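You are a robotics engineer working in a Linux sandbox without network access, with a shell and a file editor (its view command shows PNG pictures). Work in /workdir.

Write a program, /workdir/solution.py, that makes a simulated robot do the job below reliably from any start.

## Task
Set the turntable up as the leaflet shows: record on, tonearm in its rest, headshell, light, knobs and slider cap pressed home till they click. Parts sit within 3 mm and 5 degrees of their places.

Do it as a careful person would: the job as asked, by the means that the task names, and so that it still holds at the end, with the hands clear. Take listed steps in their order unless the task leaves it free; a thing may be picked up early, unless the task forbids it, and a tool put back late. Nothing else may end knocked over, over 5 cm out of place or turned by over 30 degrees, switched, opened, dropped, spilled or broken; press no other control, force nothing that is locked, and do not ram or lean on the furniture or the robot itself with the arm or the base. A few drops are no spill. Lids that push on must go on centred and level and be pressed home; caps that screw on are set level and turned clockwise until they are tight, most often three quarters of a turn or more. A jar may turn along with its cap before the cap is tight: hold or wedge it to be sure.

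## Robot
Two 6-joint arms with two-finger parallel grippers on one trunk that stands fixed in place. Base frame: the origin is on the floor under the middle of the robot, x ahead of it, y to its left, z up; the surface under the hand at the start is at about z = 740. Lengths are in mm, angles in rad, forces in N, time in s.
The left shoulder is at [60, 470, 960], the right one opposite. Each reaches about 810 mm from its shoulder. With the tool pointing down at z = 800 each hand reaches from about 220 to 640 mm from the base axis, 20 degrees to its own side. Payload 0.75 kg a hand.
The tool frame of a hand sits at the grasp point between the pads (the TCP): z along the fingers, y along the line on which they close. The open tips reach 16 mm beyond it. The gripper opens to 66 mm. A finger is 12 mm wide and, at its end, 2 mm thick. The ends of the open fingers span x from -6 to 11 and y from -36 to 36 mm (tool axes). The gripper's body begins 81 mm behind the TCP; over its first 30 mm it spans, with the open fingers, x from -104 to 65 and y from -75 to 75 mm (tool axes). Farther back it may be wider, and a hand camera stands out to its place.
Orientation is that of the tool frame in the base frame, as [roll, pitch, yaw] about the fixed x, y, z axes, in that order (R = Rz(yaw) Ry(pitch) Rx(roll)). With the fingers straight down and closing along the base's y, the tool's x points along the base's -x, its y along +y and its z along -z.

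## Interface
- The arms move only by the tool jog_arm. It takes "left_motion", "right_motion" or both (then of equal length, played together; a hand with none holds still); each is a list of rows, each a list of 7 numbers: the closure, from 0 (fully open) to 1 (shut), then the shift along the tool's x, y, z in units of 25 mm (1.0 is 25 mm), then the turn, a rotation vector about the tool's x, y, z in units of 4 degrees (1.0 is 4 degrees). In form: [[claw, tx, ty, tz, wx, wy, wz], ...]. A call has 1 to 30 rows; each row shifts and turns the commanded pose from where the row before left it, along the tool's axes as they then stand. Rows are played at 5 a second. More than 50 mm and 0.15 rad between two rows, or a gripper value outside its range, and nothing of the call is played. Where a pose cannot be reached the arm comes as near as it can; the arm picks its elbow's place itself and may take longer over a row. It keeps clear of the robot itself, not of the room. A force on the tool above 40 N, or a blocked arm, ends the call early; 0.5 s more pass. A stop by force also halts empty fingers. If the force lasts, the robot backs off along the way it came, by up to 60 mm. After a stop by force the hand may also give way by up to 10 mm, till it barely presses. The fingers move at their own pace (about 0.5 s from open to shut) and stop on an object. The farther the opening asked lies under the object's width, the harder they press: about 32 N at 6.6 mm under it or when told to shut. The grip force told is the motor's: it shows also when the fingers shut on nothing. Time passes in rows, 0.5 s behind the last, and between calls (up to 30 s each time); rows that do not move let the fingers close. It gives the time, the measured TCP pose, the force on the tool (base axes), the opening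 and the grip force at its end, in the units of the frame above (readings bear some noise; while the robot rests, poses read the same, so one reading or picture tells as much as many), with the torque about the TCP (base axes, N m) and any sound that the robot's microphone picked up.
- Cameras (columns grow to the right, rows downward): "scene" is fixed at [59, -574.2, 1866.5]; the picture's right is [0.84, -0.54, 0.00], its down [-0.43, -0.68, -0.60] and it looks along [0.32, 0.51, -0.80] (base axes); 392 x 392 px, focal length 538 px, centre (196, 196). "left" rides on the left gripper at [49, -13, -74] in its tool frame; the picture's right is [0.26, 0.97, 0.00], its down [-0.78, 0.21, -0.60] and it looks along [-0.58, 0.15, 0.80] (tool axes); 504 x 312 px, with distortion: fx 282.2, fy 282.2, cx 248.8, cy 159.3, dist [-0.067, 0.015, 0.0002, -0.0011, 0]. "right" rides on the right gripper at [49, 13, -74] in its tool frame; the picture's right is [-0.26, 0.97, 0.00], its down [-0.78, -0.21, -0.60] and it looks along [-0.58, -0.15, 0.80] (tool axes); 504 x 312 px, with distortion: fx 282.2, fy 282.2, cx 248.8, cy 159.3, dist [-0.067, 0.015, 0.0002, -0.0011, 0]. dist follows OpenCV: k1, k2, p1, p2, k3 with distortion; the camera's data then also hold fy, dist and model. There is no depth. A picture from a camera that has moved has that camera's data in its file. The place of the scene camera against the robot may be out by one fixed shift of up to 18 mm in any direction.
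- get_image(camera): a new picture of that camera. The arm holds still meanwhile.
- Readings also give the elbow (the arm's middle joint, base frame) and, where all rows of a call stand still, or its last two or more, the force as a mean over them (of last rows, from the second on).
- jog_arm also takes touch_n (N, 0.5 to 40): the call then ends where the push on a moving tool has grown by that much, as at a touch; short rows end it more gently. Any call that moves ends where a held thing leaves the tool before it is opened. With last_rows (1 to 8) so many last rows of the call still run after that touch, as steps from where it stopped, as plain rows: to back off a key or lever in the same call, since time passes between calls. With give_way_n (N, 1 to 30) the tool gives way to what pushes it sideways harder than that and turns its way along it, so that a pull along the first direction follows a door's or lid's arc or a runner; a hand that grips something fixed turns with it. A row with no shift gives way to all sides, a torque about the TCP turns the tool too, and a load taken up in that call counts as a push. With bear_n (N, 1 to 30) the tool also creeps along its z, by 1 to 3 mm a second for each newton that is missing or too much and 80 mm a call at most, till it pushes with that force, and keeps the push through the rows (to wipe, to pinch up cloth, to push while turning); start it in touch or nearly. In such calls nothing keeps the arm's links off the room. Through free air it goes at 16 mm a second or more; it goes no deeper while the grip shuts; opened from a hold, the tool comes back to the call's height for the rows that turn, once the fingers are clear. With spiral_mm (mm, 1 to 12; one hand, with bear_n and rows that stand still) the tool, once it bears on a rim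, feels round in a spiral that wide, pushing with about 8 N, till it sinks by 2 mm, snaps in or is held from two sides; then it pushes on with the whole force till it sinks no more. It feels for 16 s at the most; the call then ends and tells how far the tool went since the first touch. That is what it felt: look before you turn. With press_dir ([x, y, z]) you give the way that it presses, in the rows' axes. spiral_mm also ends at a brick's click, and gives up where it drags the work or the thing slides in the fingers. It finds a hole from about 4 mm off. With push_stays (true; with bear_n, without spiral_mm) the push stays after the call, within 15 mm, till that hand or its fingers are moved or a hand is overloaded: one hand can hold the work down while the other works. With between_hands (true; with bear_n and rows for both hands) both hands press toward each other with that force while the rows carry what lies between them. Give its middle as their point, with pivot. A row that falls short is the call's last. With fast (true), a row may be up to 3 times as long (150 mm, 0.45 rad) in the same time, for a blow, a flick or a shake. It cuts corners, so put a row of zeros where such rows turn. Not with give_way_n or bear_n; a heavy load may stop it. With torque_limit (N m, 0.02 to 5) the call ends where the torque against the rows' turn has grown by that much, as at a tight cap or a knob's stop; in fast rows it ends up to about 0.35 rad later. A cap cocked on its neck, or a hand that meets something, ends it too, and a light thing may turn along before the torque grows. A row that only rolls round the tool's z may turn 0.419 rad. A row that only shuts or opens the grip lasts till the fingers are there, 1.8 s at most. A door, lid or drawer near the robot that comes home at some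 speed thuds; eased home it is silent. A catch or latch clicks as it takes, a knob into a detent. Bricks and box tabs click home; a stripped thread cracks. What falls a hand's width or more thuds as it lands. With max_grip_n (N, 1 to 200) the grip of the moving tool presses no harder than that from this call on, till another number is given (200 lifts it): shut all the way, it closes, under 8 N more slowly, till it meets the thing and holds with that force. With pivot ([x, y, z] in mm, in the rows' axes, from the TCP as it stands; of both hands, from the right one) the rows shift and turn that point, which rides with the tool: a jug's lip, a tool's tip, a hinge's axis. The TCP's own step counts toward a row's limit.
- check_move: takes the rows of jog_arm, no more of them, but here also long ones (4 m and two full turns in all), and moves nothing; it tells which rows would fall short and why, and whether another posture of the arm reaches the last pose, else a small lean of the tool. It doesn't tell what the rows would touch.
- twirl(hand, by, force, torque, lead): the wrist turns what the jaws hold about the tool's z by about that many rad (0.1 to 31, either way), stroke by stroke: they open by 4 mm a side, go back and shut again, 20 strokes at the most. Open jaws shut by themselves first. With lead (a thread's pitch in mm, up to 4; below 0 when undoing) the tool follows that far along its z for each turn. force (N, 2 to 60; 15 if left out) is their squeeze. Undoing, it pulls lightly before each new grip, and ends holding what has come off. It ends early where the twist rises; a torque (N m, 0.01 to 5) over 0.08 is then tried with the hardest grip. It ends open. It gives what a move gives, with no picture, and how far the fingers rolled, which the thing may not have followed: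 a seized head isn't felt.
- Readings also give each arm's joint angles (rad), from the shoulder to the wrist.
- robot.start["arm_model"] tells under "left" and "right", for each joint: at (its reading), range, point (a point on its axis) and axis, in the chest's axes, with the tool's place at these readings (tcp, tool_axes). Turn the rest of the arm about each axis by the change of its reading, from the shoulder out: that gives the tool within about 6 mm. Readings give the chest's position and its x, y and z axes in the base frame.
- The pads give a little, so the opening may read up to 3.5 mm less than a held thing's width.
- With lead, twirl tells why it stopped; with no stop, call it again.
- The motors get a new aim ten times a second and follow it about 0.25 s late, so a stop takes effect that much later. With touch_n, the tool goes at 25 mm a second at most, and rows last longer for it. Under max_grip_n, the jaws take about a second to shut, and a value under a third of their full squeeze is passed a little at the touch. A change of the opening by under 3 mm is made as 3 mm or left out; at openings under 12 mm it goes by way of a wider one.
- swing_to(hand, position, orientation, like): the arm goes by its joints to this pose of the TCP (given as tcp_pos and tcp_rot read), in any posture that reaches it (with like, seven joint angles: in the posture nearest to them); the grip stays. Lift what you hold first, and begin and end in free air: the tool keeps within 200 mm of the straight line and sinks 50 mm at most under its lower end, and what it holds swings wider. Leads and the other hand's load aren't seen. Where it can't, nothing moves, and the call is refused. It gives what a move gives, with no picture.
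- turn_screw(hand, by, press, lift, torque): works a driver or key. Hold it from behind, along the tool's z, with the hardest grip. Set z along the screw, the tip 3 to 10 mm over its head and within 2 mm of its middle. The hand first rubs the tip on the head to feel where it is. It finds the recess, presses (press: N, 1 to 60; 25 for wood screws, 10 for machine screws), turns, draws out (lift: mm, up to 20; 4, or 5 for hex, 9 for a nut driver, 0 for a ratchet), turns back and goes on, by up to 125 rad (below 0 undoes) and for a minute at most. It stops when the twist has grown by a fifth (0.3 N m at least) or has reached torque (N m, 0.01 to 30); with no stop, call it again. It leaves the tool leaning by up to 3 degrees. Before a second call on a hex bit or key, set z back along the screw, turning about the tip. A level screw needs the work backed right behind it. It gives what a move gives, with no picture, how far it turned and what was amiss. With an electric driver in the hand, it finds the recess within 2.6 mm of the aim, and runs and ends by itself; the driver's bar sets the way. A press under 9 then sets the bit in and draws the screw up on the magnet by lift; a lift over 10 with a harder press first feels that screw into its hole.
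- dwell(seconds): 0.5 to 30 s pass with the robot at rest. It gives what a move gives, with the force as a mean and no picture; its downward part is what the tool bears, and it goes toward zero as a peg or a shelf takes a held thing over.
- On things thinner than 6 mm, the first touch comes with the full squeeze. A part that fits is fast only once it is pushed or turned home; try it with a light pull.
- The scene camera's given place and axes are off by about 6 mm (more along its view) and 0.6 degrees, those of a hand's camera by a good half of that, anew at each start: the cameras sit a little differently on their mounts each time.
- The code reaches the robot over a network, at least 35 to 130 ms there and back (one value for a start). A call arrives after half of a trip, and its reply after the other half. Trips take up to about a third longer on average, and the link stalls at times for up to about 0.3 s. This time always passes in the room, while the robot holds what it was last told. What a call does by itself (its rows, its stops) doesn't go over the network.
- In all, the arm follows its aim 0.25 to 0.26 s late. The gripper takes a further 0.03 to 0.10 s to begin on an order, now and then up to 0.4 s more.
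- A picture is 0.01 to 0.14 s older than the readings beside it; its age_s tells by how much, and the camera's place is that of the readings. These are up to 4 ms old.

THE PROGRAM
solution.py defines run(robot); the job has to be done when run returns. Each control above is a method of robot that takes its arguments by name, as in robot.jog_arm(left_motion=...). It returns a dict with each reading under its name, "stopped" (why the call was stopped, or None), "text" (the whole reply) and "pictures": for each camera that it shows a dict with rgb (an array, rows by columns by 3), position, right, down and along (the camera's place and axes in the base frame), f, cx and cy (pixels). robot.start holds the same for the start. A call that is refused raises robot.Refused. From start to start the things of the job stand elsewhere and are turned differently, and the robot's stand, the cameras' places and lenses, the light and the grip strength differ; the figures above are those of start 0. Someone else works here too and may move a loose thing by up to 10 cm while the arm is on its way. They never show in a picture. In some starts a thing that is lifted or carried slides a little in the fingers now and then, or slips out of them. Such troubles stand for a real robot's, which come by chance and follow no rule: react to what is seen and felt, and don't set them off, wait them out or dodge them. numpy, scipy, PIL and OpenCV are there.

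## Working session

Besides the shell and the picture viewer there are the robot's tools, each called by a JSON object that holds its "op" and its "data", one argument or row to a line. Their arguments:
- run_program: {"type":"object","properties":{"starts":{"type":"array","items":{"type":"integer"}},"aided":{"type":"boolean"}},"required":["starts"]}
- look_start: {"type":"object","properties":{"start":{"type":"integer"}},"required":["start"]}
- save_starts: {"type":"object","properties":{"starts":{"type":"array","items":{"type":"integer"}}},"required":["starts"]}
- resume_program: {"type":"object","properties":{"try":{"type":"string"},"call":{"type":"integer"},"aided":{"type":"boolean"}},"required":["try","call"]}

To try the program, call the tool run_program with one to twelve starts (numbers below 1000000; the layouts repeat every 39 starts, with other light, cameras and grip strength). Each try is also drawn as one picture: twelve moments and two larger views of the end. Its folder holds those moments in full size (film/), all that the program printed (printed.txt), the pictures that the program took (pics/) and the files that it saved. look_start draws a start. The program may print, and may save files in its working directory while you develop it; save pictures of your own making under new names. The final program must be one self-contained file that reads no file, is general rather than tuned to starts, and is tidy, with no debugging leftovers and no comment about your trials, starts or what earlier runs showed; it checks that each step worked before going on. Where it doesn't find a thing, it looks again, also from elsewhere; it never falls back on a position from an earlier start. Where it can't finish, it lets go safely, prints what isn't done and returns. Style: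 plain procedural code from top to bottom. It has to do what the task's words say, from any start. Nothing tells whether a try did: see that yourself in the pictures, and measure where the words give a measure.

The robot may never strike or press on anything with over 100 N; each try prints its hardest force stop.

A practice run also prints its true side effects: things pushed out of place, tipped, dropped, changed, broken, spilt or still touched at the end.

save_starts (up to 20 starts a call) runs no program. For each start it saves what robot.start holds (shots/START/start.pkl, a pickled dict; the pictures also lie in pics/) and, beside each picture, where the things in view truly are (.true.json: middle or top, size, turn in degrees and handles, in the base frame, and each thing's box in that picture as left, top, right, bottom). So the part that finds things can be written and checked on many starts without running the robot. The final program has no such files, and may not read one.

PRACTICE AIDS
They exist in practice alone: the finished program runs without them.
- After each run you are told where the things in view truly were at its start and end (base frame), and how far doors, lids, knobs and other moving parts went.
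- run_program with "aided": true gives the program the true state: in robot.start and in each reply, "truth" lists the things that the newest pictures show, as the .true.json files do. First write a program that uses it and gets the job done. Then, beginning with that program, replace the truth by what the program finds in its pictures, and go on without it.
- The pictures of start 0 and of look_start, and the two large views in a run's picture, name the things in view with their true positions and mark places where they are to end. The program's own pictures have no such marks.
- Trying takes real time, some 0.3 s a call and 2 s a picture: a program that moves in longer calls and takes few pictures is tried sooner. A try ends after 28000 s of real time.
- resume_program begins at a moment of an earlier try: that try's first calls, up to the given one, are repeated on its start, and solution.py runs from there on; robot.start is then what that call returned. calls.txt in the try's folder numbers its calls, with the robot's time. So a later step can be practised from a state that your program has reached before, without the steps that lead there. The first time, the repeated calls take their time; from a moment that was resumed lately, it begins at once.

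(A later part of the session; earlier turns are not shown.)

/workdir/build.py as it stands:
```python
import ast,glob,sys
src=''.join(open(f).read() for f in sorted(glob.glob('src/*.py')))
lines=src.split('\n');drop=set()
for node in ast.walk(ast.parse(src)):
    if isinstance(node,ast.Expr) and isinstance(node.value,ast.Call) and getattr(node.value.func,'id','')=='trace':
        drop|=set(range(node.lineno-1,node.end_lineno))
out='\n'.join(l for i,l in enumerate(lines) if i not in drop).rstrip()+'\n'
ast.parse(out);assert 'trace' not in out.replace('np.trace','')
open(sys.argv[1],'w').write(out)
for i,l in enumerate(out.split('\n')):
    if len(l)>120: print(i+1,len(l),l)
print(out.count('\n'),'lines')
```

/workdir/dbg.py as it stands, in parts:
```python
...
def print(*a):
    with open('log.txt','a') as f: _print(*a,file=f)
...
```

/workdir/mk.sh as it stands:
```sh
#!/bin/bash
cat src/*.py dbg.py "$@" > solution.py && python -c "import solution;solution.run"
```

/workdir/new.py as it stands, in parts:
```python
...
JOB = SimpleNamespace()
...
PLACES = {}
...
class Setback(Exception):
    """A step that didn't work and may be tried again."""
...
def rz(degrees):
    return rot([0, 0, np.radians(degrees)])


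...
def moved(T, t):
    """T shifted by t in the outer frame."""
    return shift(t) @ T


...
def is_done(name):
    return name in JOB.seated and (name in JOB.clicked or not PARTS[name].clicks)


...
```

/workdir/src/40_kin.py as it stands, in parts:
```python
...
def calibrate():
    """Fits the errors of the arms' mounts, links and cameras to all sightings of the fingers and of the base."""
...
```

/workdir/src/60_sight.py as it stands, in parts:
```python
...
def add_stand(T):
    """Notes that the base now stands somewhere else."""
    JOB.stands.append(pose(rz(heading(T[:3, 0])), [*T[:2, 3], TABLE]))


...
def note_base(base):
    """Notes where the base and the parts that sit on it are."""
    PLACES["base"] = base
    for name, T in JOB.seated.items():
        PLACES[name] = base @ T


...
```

{"op": "run_program", "data": {
  "starts": [337,334,298,259,220,376],
  "aided": true
}}

```text
start 337: the program ran to its end; ended at 1344 s after 799 calls; force stops 0; side effects: none; picture: runs/060_start337/film.png
truly, at the start (base frame, mm): turntable base middle [448.0, 53.0, 780.0], turned 92.0 degrees; spindle hub middle [271.0, 281.0, 761.0], turned 173.0 degrees; platter middle [316.0, 422.0, 747.0], turned 101.0 degrees; slipmat middle [484.0, 407.0, 832.0], turned -117.0 degrees; single adapter middle [264.0, 110.0, 748.0], turned 130.0 degrees; vinyl record middle [536.0, 381.0, 835.0], turned -117.0 degrees; tonearm middle [447.0, -182.0, 753.0], turned -91.0 degrees; counterweight middle [472.0, -263.0, 770.0], turned -103.0 degrees; headshell middle [383.0, -140.0, 749.0], turned -93.0 degrees; target light middle [555.0, -183.0, 747.0], turned -104.0 degrees; red knob middle [334.0, -231.0, 749.0], turned 11.0 degrees;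 yellow knob middle [279.0, -1.0, 749.0], turned 61.0 degrees; blue knob middle [296.0, -101.0, 749.0], turned -167.0 degrees; slider cap middle [277.0, -294.0, 747.0], turned -61.0 degrees; parts block middle [497.0, -267.0, 750.0], turned -103.0 degrees
truly, at the end (base frame, mm): turntable base middle [469.0, 48.0, 780.0], turned 85.0 degrees; platter middle [451.0, -14.0, 799.0], turned -177.0 degrees; single adapter middle [451.0, -14.0, 817.0], turned -36.0 degrees; vinyl record middle [451.0, -14.0, 810.0], turned -144.0 degrees; tonearm middle [449.0, 108.0, 810.0], turned 85.0 degrees; counterweight middle [395.0, 113.0, 816.0], turned -95.0 degrees; headshell middle [542.0, 99.0, 812.0], turned 85.0 degrees; target light middle [553.0, 44.0, 813.0], turned -104.0 degrees; red knob middle [408.0, 180.0, 797.0], turned 46.0 degrees; yellow knob middle [458.0, 175.0, 797.0], turned 28.0 degrees; blue knob middle [508.0, 171.0, 797.0], turned -134.0 degrees; slider cap middle [560.0, 166.0, 796.0], turned 84.0 degrees

start 334: the program ran to its end; ended at 960 s after 596 calls; force stops 0; side effects: none; picture: runs/060_start334/film.png
truly, at the start (base frame, mm): turntable base middle [442.0, 6.0, 780.0], turned -91.0 degrees; spindle hub middle [240.0, 128.0, 761.0], turned 78.0 degrees; platter middle [282.0, 285.0, 747.0], turned 108.0 degrees; slipmat middle [447.0, 305.0, 832.0], turned -107.0 degrees; single adapter middle [200.0, -68.0, 748.0], turned -95.0 degrees; vinyl record middle [503.0, 288.0, 835.0], turned -107.0 degrees; tonearm middle [438.0, -193.0, 753.0], turned -92.0 degrees; counterweight middle [452.0, -261.0, 770.0], turned -97.0 degrees; headshell middle [277.0, -151.0, 749.0], turned -114.0 degrees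; target light middle [634.0, -287.0, 747.0], turned -180.0 degrees; red knob middle [266.0, 10.0, 749.0], turned 27.0 degrees; yellow knob middle [267.0, -260.0, 749.0], turned 137.0 degrees; blue knob middle [336.0, -266.0, 749.0], turned 12.0 degrees; slider cap middle [408.0, -326.0, 747.0], turned -94.0 degrees; parts block middle [477.0, -263.0, 750.0], turned -97.0 degrees; record rack middle [475.0, 296.0, 760.0], turned -107.0 degrees
truly, at the end (base frame, mm): turntable base middle [442.0, 6.0, 780.0], turned -91.0 degrees; spindle hub middle [456.0, 70.0, 808.0], turned -61.0 degrees; single adapter middle [455.0, 70.0, 817.0], turned 43.0 degrees; vinyl record middle [455.0, 70.0, 810.0], turned 45.0 degrees; tonearm middle [466.0, -52.0, 810.0], turned -92.0 degrees; counterweight middle [518.0, -54.0, 816.0], turned -92.0 degrees; headshell middle [373.0, -49.0, 812.0], turned -92.0 degrees; target light middle [358.0, 4.0, 813.0], turned -110.0 degrees; red knob middle [512.0, -121.0, 797.0], turned -4.0 degrees; yellow knob middle [462.0, -120.0, 797.0], turned -83.0 degrees

start 298: the program ran to its end; ended at 1199 s after 749 calls; force stops 0; side effects: none; picture: runs/060_start298/film.png
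truly, at the start (base frame, mm): turntable base middle [448.0, 53.0, 780.0], turned 92.0 degrees; spindle hub middle [271.0, 281.0, 761.0], turned 173.0 degrees; platter middle [316.0, 422.0, 747.0], turned 101.0 degrees; slipmat middle [484.0, 407.0, 832.0], turned -117.0 degrees; single adapter middle [264.0, 110.0, 748.0], turned 130.0 degrees; vinyl record middle [536.0, 381.0, 835.0], turned -117.0 degrees; tonearm middle [447.0, -182.0, 753.0], turned -91.0 degrees; counterweight middle [472.0, -263.0, 770.0], turned -103.0 degrees; headshell middle [383.0, -140.0, 749.0], turned -93.0 degrees; target light middle [555.0, -183.0, 747.0], turned -104.0 degrees; red knob middle [334.0, -231.0, 749.0], turned 11.0 degrees; yellow knob middle [279.0, -1.0, 749.0], turned 61.0 degrees; blue knob middle [296.0, -101.0, 749.0], turned -167.0 degrees; slider cap middle [277.0, -294.0, 747.0], turned -61.0 degrees; parts block middle [497.0, -267.0, 750.0], turned -103.0 degrees; record rack middle [510.0, 394.0, 760.0], turned -117.0 degrees
truly, at the end (base frame, mm): turntable base middle [470.0, 49.0, 780.0], turned 85.0 degrees; single adapter middle [452.0, -14.0, 817.0], turned -36.0 degrees; vinyl record middle [452.0, -13.0, 810.0], turned 43.0 degrees; tonearm middle [450.0, 108.0, 810.0], turned 84.0 degrees; counterweight middle [398.0, 113.0, 816.0], turned -96.0 degrees; headshell middle [543.0, 99.0, 812.0], turned 84.0 degrees; target light middle [554.0, 44.0, 813.0], turned -113.0 degrees; red knob middle [410.0, 181.0, 797.0], turned 45.0 degrees; yellow knob middle [460.0, 176.0, 797.0], turned 84.0 degrees; blue knob middle [510.0, 171.0, 797.0], turned -135.0 degrees; slider cap middle [561.0, 167.0, 796.0], turned 84.0 degrees

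start 259: the program ran to its end; ended at 1267 s after 763 calls; force stops 0; side effects: none; picture: runs/060_start259/film.png
truly, at the start (base frame, mm): turntable base middle [448.0, 53.0, 780.0], turned 92.0 degrees; spindle hub middle [271.0, 281.0, 761.0], turned 173.0 degrees; platter middle [316.0, 422.0, 747.0], turned 101.0 degrees; slipmat middle [484.0, 407.0, 832.0], turned -117.0 degrees; single adapter middle [264.0, 110.0, 748.0], turned 130.0 degrees; vinyl record middle [536.0, 381.0, 835.0], turned -117.0 degrees; tonearm middle [447.0, -182.0, 753.0], turned -91.0 degrees; counterweight middle [472.0, -263.0, 770.0], turned -103.0 degrees; headshell middle [383.0, -140.0, 749.0], turned -93.0 degrees; target light middle [555.0, -183.0, 747.0], turned -104.0 degrees; red knob middle [334.0, -231.0, 749.0], turned 11.0 degrees; yellow knob middle [279.0, -1.0, 749.0], turned 61.0 degrees; blue knob middle [296.0, -101.0, 749.0], turned -167.0 degrees; slider cap middle [277.0, -294.0, 747.0], turned -61.0 degrees; parts block middle [497.0, -267.0, 750.0], turned -103.0 degrees; leaflet middle [752.0, 25.0, 873.0], turned -91.0 degrees
truly, at the end (base frame, mm): turntable base middle [469.0, 49.0, 780.0], turned 85.0 degrees; platter middle [451.0, -14.0, 799.0], turned -175.0 degrees; slipmat middle [451.0, -14.0, 808.0], turned -135.0 degrees; single adapter middle [451.0, -14.0, 817.0], turned -55.0 degrees; vinyl record middle [451.0, -13.0, 810.0], turned -139.0 degrees; tonearm middle [448.0, 109.0, 810.0], turned 85.0 degrees; counterweight middle [395.0, 113.0, 816.0], turned -95.0 degrees; headshell middle [541.0, 100.0, 812.0], turned 85.0 degrees; target light middle [552.0, 45.0, 813.0], turned -105.0 degrees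; red knob middle [407.0, 180.0, 797.0], turned 45.0 degrees; yellow knob middle [457.0, 176.0, 797.0], turned 26.0 degrees; blue knob middle [507.0, 172.0, 797.0], turned -133.0 degrees; slider cap middle [559.0, 168.0, 796.0], turned 85.0 degrees

start 220: the program ran to its end; ended at 1210 s after 754 calls; force stops 0; side effects: none; picture: runs/060_start220/film.png
truly, at the start (base frame, mm): turntable base middle [448.0, 53.0, 780.0], turned 92.0 degrees; spindle hub middle [271.0, 282.0, 761.0], turned 173.0 degrees; platter middle [316.0, 422.0, 747.0], turned 101.0 degrees; slipmat middle [484.0, 407.0, 832.0], turned -117.0 degrees; single adapter middle [264.0, 110.0, 748.0], turned 130.0 degrees; vinyl record middle [536.0, 381.0, 835.0], turned -117.0 degrees; tonearm middle [447.0, -182.0, 753.0], turned -91.0 degrees; counterweight middle [472.0, -263.0, 770.0], turned -103.0 degrees; headshell middle [383.0, -139.0, 749.0], turned -93.0 degrees; target light middle [555.0, -183.0, 747.0], turned -104.0 degrees; red knob middle [334.0, -231.0, 749.0], turned 11.0 degrees; yellow knob middle [279.0, -1.0, 749.0], turned 61.0 degrees; blue knob middle [296.0, -101.0, 749.0], turned -167.0 degrees; slider cap middle [277.0, -294.0, 747.0], turned -61.0 degrees; parts block middle [497.0, -267.0, 750.0], turned -103.0 degrees; record rack middle [510.0, 394.0, 760.0], turned -117.0 degrees
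truly, at the end (base frame, mm): turntable base middle [468.0, 49.0, 780.0], turned 85.0 degrees; single adapter middle [450.0, -13.0, 817.0], turned -35.0 degrees; vinyl record middle [450.0, -13.0, 810.0], turned -140.0 degrees; tonearm middle [449.0, 109.0, 810.0], turned 85.0 degrees; counterweight middle [396.0, 114.0, 816.0], turned -95.0 degrees; headshell middle [541.0, 100.0, 812.0], turned 85.0 degrees; target light middle [552.0, 45.0, 813.0], turned -109.0 degrees; red knob middle [408.0, 181.0, 797.0], turned 46.0 degrees; yellow knob middle [458.0, 177.0, 797.0], turned 84.0 degrees; blue knob middle [507.0, 172.0, 797.0], turned -132.0 degrees; slider cap middle [559.0, 167.0, 796.0], turned 85.0 degrees

start 376: the program ran to its end; ended at 1304 s after 771 calls; force stops 0; side effects: none; picture: runs/060_start376/film.png
truly, at the start (base frame, mm): turntable base middle [448.0, 53.0, 780.0], turned 92.0 degrees; spindle hub middle [271.0, 281.0, 761.0], turned 173.0 degrees; platter middle [316.0, 422.0, 747.0], turned 101.0 degrees; slipmat middle [484.0, 407.0, 832.0], turned -117.0 degrees; single adapter middle [264.0, 110.0, 748.0], turned 130.0 degrees; vinyl record middle [536.0, 381.0, 835.0], turned -117.0 degrees; tonearm middle [447.0, -182.0, 753.0], turned -91.0 degrees; counterweight middle [472.0, -263.0, 770.0], turned -103.0 degrees; headshell middle [383.0, -140.0, 749.0], turned -93.0 degrees; target light middle [555.0, -183.0, 747.0], turned -104.0 degrees; red knob middle [334.0, -231.0, 749.0], turned 11.0 degrees; yellow knob middle [279.0, -1.0, 749.0], turned 61.0 degrees; blue knob middle [296.0, -101.0, 749.0], turned -167.0 degrees; slider cap middle [277.0, -294.0, 747.0], turned -61.0 degrees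; parts block middle [497.0, -267.0, 750.0], turned -103.0 degrees
truly, at the end (base frame, mm): turntable base middle [469.0, 51.0, 780.0], turned 85.0 degrees; platter middle [452.0, -11.0, 799.0], turned 165.0 degrees; single adapter middle [451.0, -12.0, 817.0], turned -82.0 degrees; vinyl record middle [451.0, -11.0, 810.0], turned -140.0 degrees; tonearm middle [450.0, 111.0, 810.0], turned 84.0 degrees; counterweight middle [397.0, 116.0, 816.0], turned -96.0 degrees; headshell middle [543.0, 102.0, 811.0], turned 85.0 degrees; target light middle [553.0, 46.0, 813.0], turned -111.0 degrees; red knob middle [409.0, 183.0, 797.0], turned 105.0 degrees; yellow knob middle [459.0, 178.0, 797.0], turned 27.0 degrees; blue knob middle [509.0, 174.0, 797.0], turned -137.0 degrees; slider cap middle [561.0, 169.0, 796.0], turned 84.0 degrees
```

```bash
cd /workdir && python build.py solution.py; for s in 337 334 298 259 220 376; do echo == $s; grep -E "SETBACK|MOVED|unconfirmed|towed|CRASH|Not done|set up|RSS|look again" runs/060_start$s/log.txt | cut -c1-170; sed -n '/^END/,$p' runs/060_start$s/log.txt | grep TRUE | awk '{printf "%s ", $0}' | sed 's/  */ /g;s/TRUE//g' | cut -c1-900; echo; done; sed -n '/SNAP.*hub/,/SNAP.*platter/p' runs/060_start337/log.txt | cut -c1-150
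```

```text
2403 lines
== 337
  98  165 SETBACK why Setback('a swing went astray')
 113  193 SETBACK why Setback('a swing went astray')
 126  220 SETBACK why Setback('the hand was stopped')
 189  325 base unconfirmed
 189  325 SETBACK why Missing('base')
 253  440 towed thing base wanted [39.9 0.2 0.0] way [22.4 -4.6 0.0] turn -7.6
     MOVED 262 vinyl record [3. 6. 0.] turn 0 tilt 92
     MOVED 750 target light [ 6. -2.  0.] turn -92 tilt 90
The turntable is set up.
RSS 252 CPU 151
  hub [-0.33 0.44 -0.25] tilt 0 yaw 176  platter [0.67 0.53 0. ] tilt 0 yaw 98  slipmat [0.67 0.53 0.5 ] tilt 180 yaw 130  adapter [0.67 0.53 0.5 ] tilt 0 yaw -121  record [0.67 0.53 0.5 ] tilt 180 yaw 131  tonearm [ 0.03 0.65 -0.85] tilt 90 yaw 0  counterweight [ 0.3 1.38 -0.3 ] tilt 90 yaw -180  headshell [-0.83 -0.13 -0.83] tilt 91 yaw 0  red knob [ 0.18 0.27 -0.4 ] tilt 0 yaw -39  yellow knob [-0.44 0.03 -0.4 ] tilt 0 yaw -57  blue knob [-0.07 -0.13 -0.4 ] tilt 0 yaw 141  cap [-0.52 -0.37 -0.5 ] tilt 0 yaw -1  light [-0.69 -0.03 0.7 ] tilt 1 yaw 171 

== 334
The turntable is set up.
RSS 228 CPU 104
  hub [-0.23 0.88 -0.25] tilt 0 yaw 30  platter [-0.23 0.88 0. ] tilt 0 yaw 40  slipmat [-0.23 0.88 0.5 ] tilt 0 yaw 132  adapter [-0.22 -0.12 0.5 ] tilt 0 yaw 134  record [-0.22 -0.12 0.5 ] tilt 0 yaw 136  tonearm [-0.43 0.51 -0.85] tilt 90 yaw -1  counterweight [ 0.66 -0.96 -0.3 ] tilt 90 yaw -1  headshell [-1.8 0.12 -0.82] tilt 92 yaw -1  red knob [-0.24 0.21 -0.4 ] tilt 0 yaw 87  yellow knob [-0.37 0.2 -0.4 ] tilt 0 yaw 8  blue knob [-0.5 0.19 -0.4 ] tilt 0 yaw -137  cap [-0.59 0.18 -0.5 ] tilt 0 yaw -1  light [-0.56 0.05 0.7 ] tilt 0 yaw -19 

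== 298
 134  214 base unconfirmed
 134  214 SETBACK why Missing('base')
 206  340 towed thing base wanted [39.7 0.2 0.0] way [21.6 -4.4 0.0] turn -7.5
The turntable is set up.
RSS 245 CPU 135
  hub [-0.33 0.44 -0.25] tilt 0 yaw -97  platter [-0.33 0.44 0. ] tilt 0 yaw 99  slipmat [-0.33 0.44 0.5 ] tilt 180 yaw 137  adapter [-0.33 0.44 0.5 ] tilt 0 yaw -121  record [0.67 0.53 0.5 ] tilt 0 yaw -42  tonearm [-0.97 0.57 -0.85] tilt 90 yaw -1  counterweight [-0.52 -0.7 -0.3 ] tilt 90 yaw 179  headshell [-1.83 -0.21 -0.83] tilt 91 yaw -1  red knob [ 0.27 -0.72 -0.4 ] tilt 0 yaw -40  yellow knob [-0.35 -0.97 -0.4 ] tilt 0 yaw -1  blue knob [-0.98 -1.21 -0.4 ] tilt 0 yaw 140  cap [-0.52 -0.37 -0.5 ] tilt 0 yaw -1  light [-1.68 -0.12 0.7 ] tilt 2 yaw 162 

== 259
 105  161 base unconfirmed
 105  161 SETBACK why Missing('base')
 177  294 base unconfirmed
 177  294 SETBACK why Missing('base')
 241  408 towed thing base wanted [40.2 0.1 0.0] way [21.2 -3.5 0.0] turn -7.2
     MOVED 704 target light [ 5. -2.  0.] turn -91 tilt 90
The turntable is set up.
RSS 250 CPU 132
  hub [-0.33 0.44 -0.25] tilt 0 yaw -138  platter [-0.33 0.44 0. ] tilt 0 yaw 100  slipmat [-0.33 0.44 0.5 ] tilt 180 yaw 140  adapter [-0.33 0.44 0.5 ] tilt 0 yaw -140  record [0.67 0.53 0.5 ] tilt 180 yaw 136  tonearm [-0.06 1.65 -0.85] tilt 90 yaw 0  counterweight [-0.69 1.3 -0.3 ] tilt 90 yaw -180  headshell [-0.92 0.87 -0.83] tilt 91 yaw 0  red knob [-0.9 1.18 -0.4 ] tilt 0 yaw -40  yellow knob [-0.53 1.02 -0.4 ] tilt 0 yaw -59  blue knob [-0.16 0.86 -0.4 ] tilt 0 yaw 142  cap [ 0.39 0.71 -0.5 ] tilt 0 yaw 0  light [-0.77 0.97 0.7 ] tilt 2 yaw 170 

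== 220
 136  207 base unconfirmed
 136  207 SETBACK why Missing('base')
 196  313 towed thing base wanted [40.1 0.1 0.0] way [20.0 -4.3 0.0] turn -7.3
The turntable is set up.
RSS 253 CPU 131
  hub [ 0.67 0.53 -0.25] tilt 0 yaw -139  platter [0.67 0.53 0. ] tilt 0 yaw 100  slipmat [0.67 0.53 0.5 ] tilt 0 yaw -44  adapter [0.67 0.53 0.5 ] tilt 0 yaw -120  record [0.67 0.53 0.5 ] tilt 180 yaw 135  tonearm [ 0.12 -0.34 -0.85] tilt 90 yaw 0  counterweight [ 0.48 -0.61 -0.3 ] tilt 90 yaw -180  headshell [-0.83 -0.13 -0.83] tilt 90 yaw 0  red knob [ 0.27 -0.72 -0.4 ] tilt 0 yaw -39  yellow knob [ 0.64 -0.88 -0.4 ] tilt 0 yaw -1  blue knob [-0.07 -0.13 -0.4 ] tilt 0 yaw 143  cap [-0.52 -0.37 -0.5 ] tilt 0 yaw 0  light [-0.69 -0.03 0.7 ] tilt 2 yaw 166 

== 376
  98  165 SETBACK why Setback('a swing went astray')
 148  247 SETBACK why Setback('the hand was stopped')
 168  286 base unconfirmed
 168  286 SETBACK why Missing('base')
 227  394 towed thing base wanted [40.0 -0.0 0.0] way [22.0 -1.9 0.0] turn -7.7
The turntable is set up.
RSS 251 CPU 154
  hub [-0.24 -0.56 -0.25] tilt 0 yaw 178  platter [ 0.75 -0.47 0. ] tilt 0 yaw 80  slipmat [-0.24 -0.56 0.5 ] tilt 180 yaw 133  adapter [-0.33 0.44 0.5 ] tilt 0 yaw -167  record [0.67 0.53 0.5 ] tilt 180 yaw 135  tonearm [ 0.12 -0.34 -0.85] tilt 90 yaw -1  counterweight [ 0.48 -0.61 -0.3 ] tilt 90 yaw 179  headshell [-0.74 -1.12 -1.83] tilt 92 yaw 0  red knob [ 0.27 -0.72 -0.4 ] tilt 0 yaw 20  yellow knob [-0.35 -0.97 -0.4 ] tilt 0 yaw -58  blue knob [ 0.02 -1.13 -0.4 ] tilt 0 yaw 138  cap [-0.43 -1.37 -0.5 ] tilt 0 yaw -1  light [-1.68 -0.12 0.7 ] tilt 2 yaw 164 

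SNAP 85 hub
  85  133 PLAN hub 0.8 L23/22(cam above)
  91  154 hub v29 support 0.94 count 476 surprise 2.8
  93  158 settled miss [1.1 0.0 0.6 -0.0 -0.3 -0.1]
  94  160 shut width 34.8 wanted 36 miss [1.3 -0.0 0.8 0.1 -0.3 -0.0]
  96  162 hub v30 support 0.95 count 449 surprise 1.9
  96  162 hold change [0.3 -0.7 -1.0 -0.4 -0.0 -0.4]
     call 97 swing_to heard: thud thud
     call 98 swing_to stopped (left hand): the held thing left the tool; the commanded pose is now the measured one 
  98  165 SETBACK why Setback('a swing went astray')
 103  172 base v31 support 0.98 count 346 surprise 0.4
 103  172 PLAN hub 0.8 L23/22(cam above)
 107  183 hub v32 support 0.97 count 475 surprise 2.5
 109  188 settled miss [0.8 0.7 0.0 0.3 -0.1 0.3]
 110  189 shut width 34.8 wanted 36 miss [0.8 0.5 0.1 0.4 -0.2 0.3]
 112  191 hub v33 support 0.91 count 448 surprise 2.0
 112  191 hold change [0.1 -0.9 -1.0 -0.6 0.0 -0.4]
     call 113 swing_to stopped (left hand): the held thing left the tool; the commanded pose is now the measured one 
 113  193 SETBACK why Setback('a swing went astray')
 118  199 base v34 support 0.99 count 329 surprise 0.5
 118  199 PLAN hub 0.9 L23/22(cam below)
 122  213 hub v35 support 0.97 count 378 surprise 2.1
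 124  217 settled miss [-0.1 -0.1 -0.1 -0.1 0.0 0.1]
 125  219 shut width 34.8 wanted 36 miss [0.3 0.1 0.0 -0.0 -0.1 0.1]
     call 126 jog_arm stopped in row 5 (left hand): the held thing left the tool; the commanded pose is now the measured one 
 126  220 SETBACK why Setback('the hand was stopped')
 127  220 hub v36 support 0.36 count 309 surprise 2.1
 127  220 hub v36 support 0.76 count 336 surprise 4.4
 127  220 hold change [7.0 -0.6 16.1 -0.1 -3.5 2.1]
 127  220 PLAN hub 1.1 L19/19(cam below)+L22/22(cam below)
 131  225 hub v37 support 0.74 count 334 surprise 0.5
 131  225 hold change [0.1 0.3 0.3 0.3 -0.2 -0.0]
 133  228 down miss [-0.8 1.4 -0.9 0.3 0.1 0.0]
 137  235 hub v38 support 0.97 count 315 surprise 1.9
 137  235 PLAN hub 0.8 L22/22(cam below)
 141  239 hub v39 support 0.97 count 375 surprise 0.4
 143  244 settled miss [-0.4 1.0 0.4 0.3 -0.1 -0.1]
 144  245 shut width 34.8 wanted 36 miss [-0.4 0.9 0.4 0.4 -0.1 0.0]
 146  247 hub v40 support 0.87 count 413 surprise 1.6
 146  247 hold change [0.0 1.0 0.0 0.3 -0.5 0.1]
 150  253 base v41 support 0.69 count 102 surprise 0.5
 150  253 base v41 support 0.71 count 103 surprise 0.5
 152  255 hub v42 support 0.87 count 414 surprise 0.8
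 152  255 hold change [0.5 -0.1 -0.2 -0.1 0.4 0.5]
 152  255 base v42 support 0.88 count 47 surprise 0.6
 157  263 close miss [0.6 0.1 1.3 -0.1 0.4 -0.0]
 158  264 stuck goal 10.2 left 15.4 miss [-2.3 3.2 0.0 0.2 0.4 0.0]
 161  275 stuck goal 0 left 4.2 miss [-0.6 1.2 0.0 0.4 0.2 -0.3]
 162  281 in left 2.4 miss [-0.3 0.8 -2.4 -0.2 -0.0 0.0]
 164  284 press n 5.0 left 0.2 miss [0.1 0.1 -0.2 0.3 0.1 0.0] force [2.8 -4.5 -2.3]
 168  291 base v43 support 0.74 count 113 surprise 0.3
 168  291 hub v43 support 0.80 count 374 surprise 1.4
 168  291 result off [0.5 -0.1 -0.3] tilt 3.5
     TRUE hub [ 0.35 -0.77 -0.25] tilt 0 yaw 178
SNAP 168 platter
```

```bash
cd /workdir && cat > fakemove.py <<'EOF'

def next_part():
    return next((n for n in ('hub','platter','slipmat') if not is_done(n)),None)
def check_tonearm(): pass
def check_weight(): pass
def weight_error(): return 0
_pu=pick_up;FAKED=[]
def pick_up(name,leg):
    _pu(name,leg)
    if name not in FAKED and leg.end.seat:
        FAKED.append(name);rng=np.random.default_rng(int(abs(PLACES['base'][:2,3]).sum()*1000))
        B=PLACES['base'];d=rz(rng.uniform(0,360))@(rng.uniform(15,70),0,0);W=moved(B,d)
        add_stand(W);calibrate();note_base(JOB.stands[-1]);print('FAKE',name,d)
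        raise Setback('fake')
_rg=regroup
def regroup(s):
    if str(s)=='fake': JOB.setbacks[JOB.part]-=1
    else: _rg(s)
EOF
./mk.sh fakemove.py
```

```text
(no output)
```

{"op": "run_program", "data": {
  "starts": [298,259,328,329,331,333,335,336],
  "aided": true
}}

```text
start 298: the program ran to its end; ended at 476 s after 286 calls; force stops 0; side effects: none; picture: runs/061_start298/film.png
truly, at the start (base frame, mm): turntable base middle [448.0, 53.0, 780.0], turned 92.0 degrees; spindle hub middle [271.0, 281.0, 761.0], turned 173.0 degrees; platter middle [316.0, 422.0, 747.0], turned 101.0 degrees; slipmat middle [484.0, 407.0, 832.0], turned -117.0 degrees; single adapter middle [264.0, 110.0, 748.0], turned 130.0 degrees; vinyl record middle [536.0, 381.0, 835.0], turned -117.0 degrees; tonearm middle [447.0, -182.0, 753.0], turned -91.0 degrees; counterweight middle [472.0, -263.0, 770.0], turned -103.0 degrees; headshell middle [383.0, -140.0, 749.0], turned -93.0 degrees; target light middle [555.0, -183.0, 747.0], turned -104.0 degrees; red knob middle [334.0, -231.0, 749.0], turned 11.0 degrees; yellow knob middle [279.0, -1.0, 749.0], turned 61.0 degrees; blue knob middle [296.0, -101.0, 749.0], turned -167.0 degrees; slider cap middle [277.0, -294.0, 747.0], turned -61.0 degrees; parts block middle [497.0, -267.0, 750.0], turned -103.0 degrees; record rack middle [510.0, 394.0, 760.0], turned -117.0 degrees
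truly, at the end (base frame, mm): turntable base middle [472.0, 49.0, 780.0], turned 83.0 degrees; spindle hub middle [453.0, -13.0, 808.0], turned -42.0 degrees; platter middle [453.0, -12.0, 799.0], turned -175.0 degrees; slipmat middle [452.0, -13.0, 808.0], turned 47.0 degrees; single adapter middle [264.0, 110.0, 748.0], turned 130.0 degrees; vinyl record middle [536.0, 381.0, 835.0], turned -117.0 degrees; tonearm middle [447.0, -182.0, 753.0], turned -91.0 degrees; counterweight middle [472.0, -263.0, 770.0], turned -103.0 degrees; headshell middle [383.0, -140.0, 749.0], turned -93.0 degrees; target light middle [555.0, -183.0, 747.0], turned -104.0 degrees; red knob middle [334.0, -231.0, 749.0], turned 11.0 degrees; yellow knob middle [279.0, -1.0, 749.0], turned 61.0 degrees; blue knob middle [296.0, -101.0, 749.0], turned -167.0 degrees; slider cap middle [277.0, -294.0, 747.0], turned -61.0 degrees

start 259: the program ran to its end; ended at 581 s after 309 calls; force stops 0; side effects: none; picture: runs/061_start259/film.png
truly, at the start (base frame, mm): turntable base middle [448.0, 53.0, 780.0], turned 92.0 degrees; spindle hub middle [271.0, 281.0, 761.0], turned 173.0 degrees; platter middle [316.0, 422.0, 747.0], turned 101.0 degrees; slipmat middle [484.0, 407.0, 832.0], turned -117.0 degrees; single adapter middle [264.0, 110.0, 748.0], turned 130.0 degrees; vinyl record middle [536.0, 381.0, 835.0], turned -117.0 degrees; tonearm middle [447.0, -182.0, 753.0], turned -91.0 degrees; counterweight middle [472.0, -263.0, 770.0], turned -103.0 degrees; headshell middle [383.0, -140.0, 749.0], turned -93.0 degrees; target light middle [555.0, -183.0, 747.0], turned -104.0 degrees; red knob middle [334.0, -231.0, 749.0], turned 11.0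 degrees; yellow knob middle [279.0, -1.0, 749.0], turned 61.0 degrees; blue knob middle [296.0, -101.0, 749.0], turned -167.0 degrees; slider cap middle [277.0, -294.0, 747.0], turned -61.0 degrees; parts block middle [497.0, -267.0, 750.0], turned -103.0 degrees; leaflet middle [752.0, 25.0, 873.0], turned -91.0 degrees
truly, at the end (base frame, mm): turntable base middle [470.0, 50.0, 780.0], turned 84.0 degrees; spindle hub middle [452.0, -12.0, 808.0], turned -106.0 degrees; platter middle [451.0, -12.0, 799.0], turned -146.0 degrees; slipmat middle [452.0, -12.0, 808.0], turned -136.0 degrees; single adapter middle [264.0, 110.0, 748.0], turned 130.0 degrees; vinyl record middle [535.0, 381.0, 835.0], turned -117.0 degrees; tonearm middle [447.0, -182.0, 753.0], turned -91.0 degrees; counterweight middle [472.0, -263.0, 770.0], turned -103.0 degrees; headshell middle [383.0, -140.0, 749.0], turned -93.0 degrees; target light middle [555.0, -183.0, 747.0], turned -104.0 degrees; red knob middle [334.0, -231.0, 749.0], turned 11.0 degrees; yellow knob middle [279.0, -1.0, 749.0], turned 61.0 degrees; blue knob middle [296.0, -101.0, 749.0], turned -167.0 degrees; slider cap middle [277.0, -294.0, 747.0], turned -61.0 degrees

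start 328: the program ran to its end; ended at 369 s after 220 calls; force stops 0; side effects: none; picture: runs/061_start328/film.png
truly, at the start (base frame, mm): turntable base middle [476.0, -38.0, 780.0], turned 91.0 degrees; spindle hub middle [273.0, 117.0, 761.0], turned -67.0 degrees; platter middle [341.0, 301.0, 747.0], turned 130.0 degrees; slipmat middle [501.0, 257.0, 832.0], turned -99.0 degrees; single adapter middle [286.0, 26.0, 748.0], turned 58.0 degrees; vinyl record middle [559.0, 248.0, 835.0], turned -99.0 degrees; tonearm middle [507.0, -241.0, 753.0], turned -95.0 degrees; counterweight middle [541.0, -344.0, 770.0], turned -60.0 degrees; headshell middle [274.0, -194.0, 749.0], turned -126.0 degrees; target light middle [375.0, -396.0, 747.0], turned 19.0 degrees; red knob middle [363.0, -246.0, 749.0], turned -94.0 degrees; yellow knob middle [321.0, -272.0, 749.0], turned 80.0 degrees; blue knob middle [329.0, -67.0, 749.0], turned 155.0 degrees; slider cap middle [267.0, -307.0, 747.0], turned -111.0 degrees; parts block middle [562.0, -330.0, 750.0], turned -60.0 degrees; record rack middle [531.0, 252.0, 760.0], turned -99.0 degrees
truly, at the end (base frame, mm): turntable base middle [476.0, -38.0, 780.0], turned 91.0 degrees; spindle hub middle [465.0, -102.0, 808.0], turned -94.0 degrees; platter middle [465.0, -102.0, 799.0], turned 101.0 degrees; slipmat middle [465.0, -102.0, 808.0], turned 45.0 degrees; single adapter middle [286.0, 26.0, 748.0], turned 58.0 degrees; vinyl record middle [558.0, 248.0, 835.0], turned -99.0 degrees; tonearm middle [507.0, -241.0, 753.0], turned -95.0 degrees; counterweight middle [541.0, -344.0, 770.0], turned -60.0 degrees; headshell middle [274.0, -194.0, 749.0], turned -126.0 degrees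; target light middle [375.0, -396.0, 747.0], turned 19.0 degrees; red knob middle [363.0, -246.0, 749.0], turned -94.0 degrees; yellow knob middle [321.0, -272.0, 749.0], turned 80.0 degrees; blue knob middle [329.0, -67.0, 749.0], turned 155.0 degrees; slider cap middle [267.0, -307.0, 747.0], turned -111.0 degrees

start 329: the program ran to its end; ended at 422 s after 230 calls; force stops 0; side effects: none; picture: runs/061_start329/film.png
truly, at the start (base frame, mm): turntable base middle [445.0, -78.0, 780.0], turned -90.0 degrees; spindle hub middle [263.0, -23.0, 761.0], turned -104.0 degrees; platter middle [305.0, 213.0, 747.0], turned -2.0 degrees; slipmat middle [448.0, 250.0, 832.0], turned -99.0 degrees; single adapter middle [209.0, -241.0, 748.0], turned -154.0 degrees; vinyl record middle [506.0, 241.0, 835.0], turned -99.0 degrees; tonearm middle [485.0, -323.0, 753.0], turned -104.0 degrees; counterweight middle [423.0, -417.0, 770.0], turned -99.0 degrees; headshell middle [268.0, -303.0, 749.0], turned -120.0 degrees; target light middle [264.0, -452.0, 747.0], turned 32.0 degrees; red knob middle [293.0, -130.0, 749.0], turned -139.0 degrees; blue knob middle [238.0, -126.0, 749.0], turned 29.0 degrees; slider cap middle [434.0, -511.0, 747.0], turned 179.0 degrees; parts block middle [448.0, -421.0, 750.0], turned -99.0 degrees; record rack middle [477.0, 245.0, 760.0], turned -99.0 degrees
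truly, at the end (base frame, mm): turntable base middle [445.0, -78.0, 780.0], turned -90.0 degrees; spindle hub middle [456.0, -14.0, 808.0], turned -168.0 degrees; platter middle [456.0, -14.0, 799.0], turned 102.0 degrees; slipmat middle [456.0, -14.0, 808.0], turned 40.0 degrees; single adapter middle [209.0, -241.0, 748.0], turned -154.0 degrees; vinyl record middle [505.0, 241.0, 835.0], turned -99.0 degrees; tonearm middle [485.0, -323.0, 753.0], turned -104.0 degrees; counterweight middle [423.0, -417.0, 770.0], turned -99.0 degrees; headshell middle [268.0, -303.0, 749.0], turned -120.0 degrees; target light middle [264.0, -452.0, 747.0], turned 32.0 degrees; red knob middle [293.0, -130.0, 749.0], turned -139.0 degrees; blue knob middle [238.0, -126.0, 749.0], turned 29.0 degrees; slider cap middle [434.0, -511.0, 747.0], turned 179.0 degrees

start 331: the program ran to its end; ended at 332 s after 201 calls; force stops 0; side effects: none; picture: runs/061_start331/film.png
truly, at the start (base frame, mm): turntable base middle [415.0, -16.0, 780.0], turned -91.0 degrees; spindle hub middle [240.0, 180.0, 761.0], turned -3.0 degrees; platter middle [272.0, 332.0, 747.0], turned 172.0 degrees; slipmat middle [451.0, 254.0, 832.0], turned -78.0 degrees; single adapter middle [251.0, -73.0, 748.0], turned 142.0 degrees; vinyl record middle [508.0, 266.0, 835.0], turned -78.0 degrees; tonearm middle [476.0, -231.0, 753.0], turned -96.0 degrees; counterweight middle [469.0, -317.0, 770.0], turned -115.0 degrees; headshell middle [249.0, -129.0, 749.0], turned -83.0 degrees; target light middle [574.0, -64.0, 747.0], turned -118.0 degrees; red knob middle [324.0, -318.0, 749.0], turned -87.0 degrees; yellow knob middle [213.0, 68.0, 749.0], turned -92.0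 degrees; blue knob middle [267.0, 81.0, 749.0], turned -35.0 degrees; slider cap middle [285.0, -263.0, 747.0], turned 26.0 degrees; record rack middle [480.0, 260.0, 760.0], turned -78.0 degrees; parts block middle [492.0, -326.0, 750.0], turned -115.0 degrees
truly, at the end (base frame, mm): turntable base middle [427.0, 12.0, 780.0], turned -91.0 degrees; spindle hub middle [440.0, 76.0, 808.0], turned -122.0 degrees; platter middle [439.0, 76.0, 799.0], turned 60.0 degrees; slipmat middle [440.0, 76.0, 808.0], turned 37.0 degrees; single adapter middle [251.0, -73.0, 748.0], turned 142.0 degrees; vinyl record middle [513.0, 265.0, 835.0], turned -77.0 degrees; tonearm middle [476.0, -231.0, 753.0], turned -96.0 degrees; counterweight middle [469.0, -317.0, 770.0], turned -115.0 degrees; headshell middle [249.0, -129.0, 749.0], turned -83.0 degrees; red knob middle [324.0, -318.0, 749.0], turned -87.0 degrees; yellow knob middle [213.0, 68.0, 749.0], turned -92.0 degrees; blue knob middle [267.0, 81.0, 749.0], turned -35.0 degrees; slider cap middle [285.0, -263.0, 747.0], turned 26.0 degrees

start 333: the program ran to its end; ended at 339 s after 197 calls; force stops 0; side effects: none; picture: runs/061_start333/film.png
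truly, at the start (base frame, mm): turntable base middle [500.0, 20.0, 780.0], turned -88.0 degrees; spindle hub middle [306.0, 164.0, 761.0], turned 56.0 degrees; platter middle [339.0, 311.0, 747.0], turned -6.0 degrees; slipmat middle [580.0, 327.0, 832.0], turned -116.0 degrees; single adapter middle [293.0, 32.0, 748.0], turned -75.0 degrees; vinyl record middle [632.0, 301.0, 835.0], turned -116.0 degrees; tonearm middle [481.0, -184.0, 753.0], turned -97.0 degrees; counterweight middle [508.0, -273.0, 770.0], turned -90.0 degrees; headshell middle [429.0, -251.0, 749.0], turned -119.0 degrees; target light middle [630.0, -310.0, 747.0], turned 119.0 degrees; red knob middle [356.0, -191.0, 749.0], turned 180.0 degrees; yellow knob middle [396.0, -343.0, 749.0], turned -126.0 degrees; blue knob middle [338.0, -62.0, 749.0], turned 178.0 degrees; slider cap middle [327.0, -244.0, 747.0], turned 26.0 degrees; parts block middle [533.0, -272.0, 750.0], turned -90.0 degrees; leaflet middle [747.0, -13.0, 873.0], turned -87.0 degrees
truly, at the end (base frame, mm): turntable base middle [500.0, 20.0, 780.0], turned -88.0 degrees; spindle hub middle [510.0, 84.0, 808.0], turned -54.0 degrees; platter middle [509.0, 84.0, 799.0], turned -98.0 degrees; slipmat middle [509.0, 84.0, 808.0], turned 51.0 degrees; vinyl record middle [631.0, 301.0, 835.0], turned -116.0 degrees; tonearm middle [481.0, -184.0, 753.0], turned -97.0 degrees; headshell middle [429.0, -251.0, 749.0], turned -119.0 degrees; target light middle [630.0, -310.0, 747.0], turned 119.0 degrees; red knob middle [356.0, -191.0, 749.0], turned 180.0 degrees; yellow knob middle [396.0, -343.0, 749.0], turned -126.0 degrees; slider cap middle [327.0, -244.0, 747.0], turned 26.0 degrees

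start 335: the program ran to its end; ended at 366 s after 219 calls; force stops 0; side effects: none; picture: runs/061_start335/film.png
truly, at the start (base frame, mm): turntable base middle [430.0, 30.0, 780.0], turned -93.0 degrees; spindle hub middle [244.0, 210.0, 761.0], turned -158.0 degrees; platter middle [304.0, 381.0, 747.0], turned -179.0 degrees; slipmat middle [458.0, 354.0, 832.0], turned -103.0 degrees; single adapter middle [216.0, 125.0, 748.0], turned -149.0 degrees; vinyl record middle [515.0, 341.0, 835.0], turned -103.0 degrees; tonearm middle [457.0, -183.0, 753.0], turned -86.0 degrees; counterweight middle [445.0, -284.0, 770.0], turned -87.0 degrees; headshell middle [208.0, -69.0, 749.0], turned -81.0 degrees; target light middle [335.0, -209.0, 747.0], turned 45.0 degrees; red knob middle [231.0, -191.0, 749.0], turned 95.0 degrees; yellow knob middle [220.0, -125.0, 749.0], turned 7.0 degrees; blue knob middle [288.0, -296.0, 749.0], turned 59.0 degrees; slider cap middle [610.0, -288.0, 747.0], turned -111.0 degrees; parts block middle [470.0, -282.0, 750.0], turned -87.0 degrees; record rack middle [487.0, 347.0, 760.0], turned -103.0 degrees
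truly, at the end (base frame, mm): turntable base middle [430.0, 30.0, 780.0], turned -93.0 degrees; spindle hub middle [445.0, 94.0, 808.0], turned 51.0 degrees; platter middle [445.0, 94.0, 799.0], turned -111.0 degrees; slipmat middle [445.0, 94.0, 808.0], turned 32.0 degrees; single adapter middle [216.0, 125.0, 748.0], turned -149.0 degrees; vinyl record middle [514.0, 341.0, 835.0], turned -103.0 degrees; tonearm middle [457.0, -183.0, 753.0], turned -86.0 degrees; counterweight middle [445.0, -284.0, 770.0], turned -87.0 degrees; headshell middle [208.0, -69.0, 749.0], turned -81.0 degrees; target light middle [335.0, -209.0, 747.0], turned 45.0 degrees; red knob middle [231.0, -191.0, 749.0], turned 95.0 degrees; yellow knob middle [220.0, -125.0, 749.0], turned 7.0 degrees; blue knob middle [288.0, -296.0, 749.0], turned 59.0 degrees; slider cap middle [610.0, -288.0, 747.0], turned -111.0 degrees

start 336: the program ran to its end; ended at 346 s after 194 calls; force stops 0; side effects: none; picture: runs/061_start336/film.png
truly, at the start (base frame, mm): turntable base middle [524.0, -41.0, 780.0], turned -90.0 degrees; spindle hub middle [352.0, 97.0, 761.0], turned -105.0 degrees; platter middle [398.0, 247.0, 747.0], turned 96.0 degrees; slipmat middle [623.0, 239.0, 832.0], turned -94.0 degrees; single adapter middle [325.0, -41.0, 748.0], turned 139.0 degrees; vinyl record middle [681.0, 235.0, 835.0], turned -94.0 degrees; tonearm middle [549.0, -245.0, 753.0], turned -80.0 degrees; counterweight middle [565.0, -321.0, 770.0], turned -91.0 degrees; headshell middle [365.0, -200.0, 749.0], turned -111.0 degrees; target light middle [319.0, -124.0, 747.0], turned 126.0 degrees; red knob middle [531.0, -407.0, 749.0], turned 101.0 degrees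; yellow knob middle [438.0, -278.0, 749.0], turned -40.0 degrees; blue knob middle [369.0, -347.0, 749.0], turned 139.0 degrees; slider cap middle [672.0, -179.0, 747.0], turned -94.0 degrees; parts block middle [590.0, -321.0, 750.0], turned -91.0 degrees; record rack middle [652.0, 237.0, 760.0], turned -94.0 degrees
truly, at the end (base frame, mm): turntable base middle [523.0, -40.0, 780.0], turned -90.0 degrees; platter middle [535.0, 24.0, 799.0], turned -10.0 degrees; slipmat middle [535.0, 24.0, 808.0], turned -1.0 degrees; single adapter middle [325.0, -41.0, 748.0], turned 139.0 degrees; vinyl record middle [680.0, 236.0, 835.0], turned -94.0 degrees; tonearm middle [549.0, -245.0, 753.0], turned -80.0 degrees; counterweight middle [565.0, -321.0, 770.0], turned -91.0 degrees; headshell middle [365.0, -200.0, 749.0], turned -111.0 degrees; target light middle [319.0, -124.0, 747.0], turned 126.0 degrees; red knob middle [531.0, -407.0, 749.0], turned 101.0 degrees; yellow knob middle [438.0, -278.0, 749.0], turned -40.0 degrees; blue knob middle [369.0, -347.0, 749.0], turned 139.0 degrees; slider cap middle [672.0, -179.0, 747.0], turned -94.0 degrees
```

```bash
cd /workdir && python build.py solution.py; for s in 298 259 328 329 331 333 335 336; do echo == $s; grep -E "FAKE|SETBACK|MOVED|unconfirmed|towed|CRASH|stopped|heard" runs/061_start$s/log.txt | grep -v "'fake'" | cut -c1-150; sed -n '/^END/,$p' runs/061_start$s/log.txt | grep TRUE | awk '{printf "%s ", $0}' | sed 's/  */ /g;s/TRUE//g' | cut -c1-400; echo; done
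```

```text
2403 lines
== 298
FAKE hub [ 28.23 -33.52   0.  ]
 115  185 SETBACK why Missing('base')
FAKE platter [ -0.15 -27.32   0.  ]
 179  290 base unconfirmed
 179  290 SETBACK why Missing('base')
 244  396 towed thing base wanted [40.1 0.0 0.0] way [25.3 -3.5 0.0] turn -8.6
FAKE slipmat [ 25.48 -16.58   0.  ]
  hub [ 0.15 -0.7 -0.25] tilt 0 yaw -125  platter [ 1.14 -0.58 0. ] tilt 0 yaw 102  slipmat [0.02 0.3 0.5 ] tilt 0 yaw -36 

== 259
FAKE hub [ 16.27 -23.07   0.  ]
 112  205 SETBACK why Setback("the part doesn't go in")
 126  242 SETBACK why Setback("the hub isn't in the fingers as it should be")
FAKE platter [-13.62 -51.87   0.  ]
 241  454 towed thing base wanted [40.5 -0.2 0.0] way [22.5 -2.5 0.0] turn -7.7
FAKE slipmat [-29.   -43.13   0.  ]
 261  500 base unconfirmed
 261  500 SETBACK why Missing('base')
  hub [ 0.46 -0.58 -0.25] tilt 0 yaw 170  platter [0.35 0.42 0. ] tilt 0 yaw 130  slipmat [ 0.46 -0.58 0.5 ] tilt 180 yaw 140 

== 328
FAKE hub [-26.74 -13.16   0.  ]
FAKE platter [ -1.58 -33.43   0.  ]
FAKE slipmat [  4.41 -48.81   0.  ]
  hub [ 0.2 0.12 -0.25] tilt 0 yaw 175  platter [0.2 0.12 0. ] tilt 0 yaw 10  slipmat [0.2 0.12 0.5 ] tilt 0 yaw -46 

== 329
FAKE hub [17.18 -2.32  0.  ]
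 114  213 SETBACK why Setback("the part doesn't go in")
FAKE platter [ -3.69 -32.92   0.  ]
FAKE slipmat [ 45.16 -35.59   0.  ]
  hub [ 0. -1. -0.25] tilt 0 yaw -78  platter [ 0. -1. 0.] tilt 0 yaw -168  slipmat [ 0. -1. 0.5] tilt 0 yaw 130 

== 331
     MOVED 91 turntable base [12. 28.  0.] turn 0 tilt 0
FAKE hub [-20.35  15.58   0.  ]
FAKE platter [-0.24 47.09  0.  ]
 130  204 SETBACK why Setback('no clear way for the arm')
     MOVED 133 slipmat [3. 7. 0.] turn 0 tilt 88
     MOVED 133 vinyl record [3. 3. 0.] turn 0 tilt 91
     MOVED 133 record rack [2. 5. 0.] turn 0 tilt 0
     MOVED 134 vinyl record [ 2. -4.  0.] turn 0 tilt 90
FAKE slipmat [ 28.18 -15.78   0.  ]
  hub [-0.22 -0.12 -0.25] tilt 0 yaw -31  platter [-0.2 -1.12 0. ] tilt 0 yaw 151  slipmat [-0.22 -0.12 0.5 ] tilt 0 yaw 128 

== 333
FAKE hub [-16.33  48.81   0.  ]
FAKE platter [19.1  66.44  0.  ]
FAKE slipmat [-9.36 21.59  0.  ]
  hub [ 0.39 0.23 -0.25] tilt 0 yaw 34  platter [ 0.35 -0.77 0. ] tilt 0 yaw -10  slipmat [ 0.35 -0.77 0.5 ] tilt 0 yaw 139 

== 335
FAKE hub [  3.98 -25.06   0.  ]
     call 129 jog_arm stopped in row 6 (left hand): the held thing left the tool; the commanded pose is now the measured one 
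 129  212 SETBACK why Setback('the hand was stopped')
FAKE platter [-38.56 -55.07   0.  ]
FAKE slipmat [  5.   -22.49   0.  ]
  hub [-0.7 -0.37 -0.25] tilt 0 yaw 144  platter [-0.7 -0.37 0. ] tilt 0 yaw -18  slipmat [-0.7 -0.37 0.5 ] tilt 0 yaw 125 

== 336
FAKE hub [-27.93   2.17   0.  ]
FAKE platter [53.04 38.61  0.  ]
FAKE slipmat [-47.49  13.12   0.  ]
  hub [ 0. 0. -0.25] tilt 0 yaw -73  platter [0. 0. 0.] tilt 0 yaw 80  slipmat [0. 0. 0.5] tilt 0 yaw 89 
```

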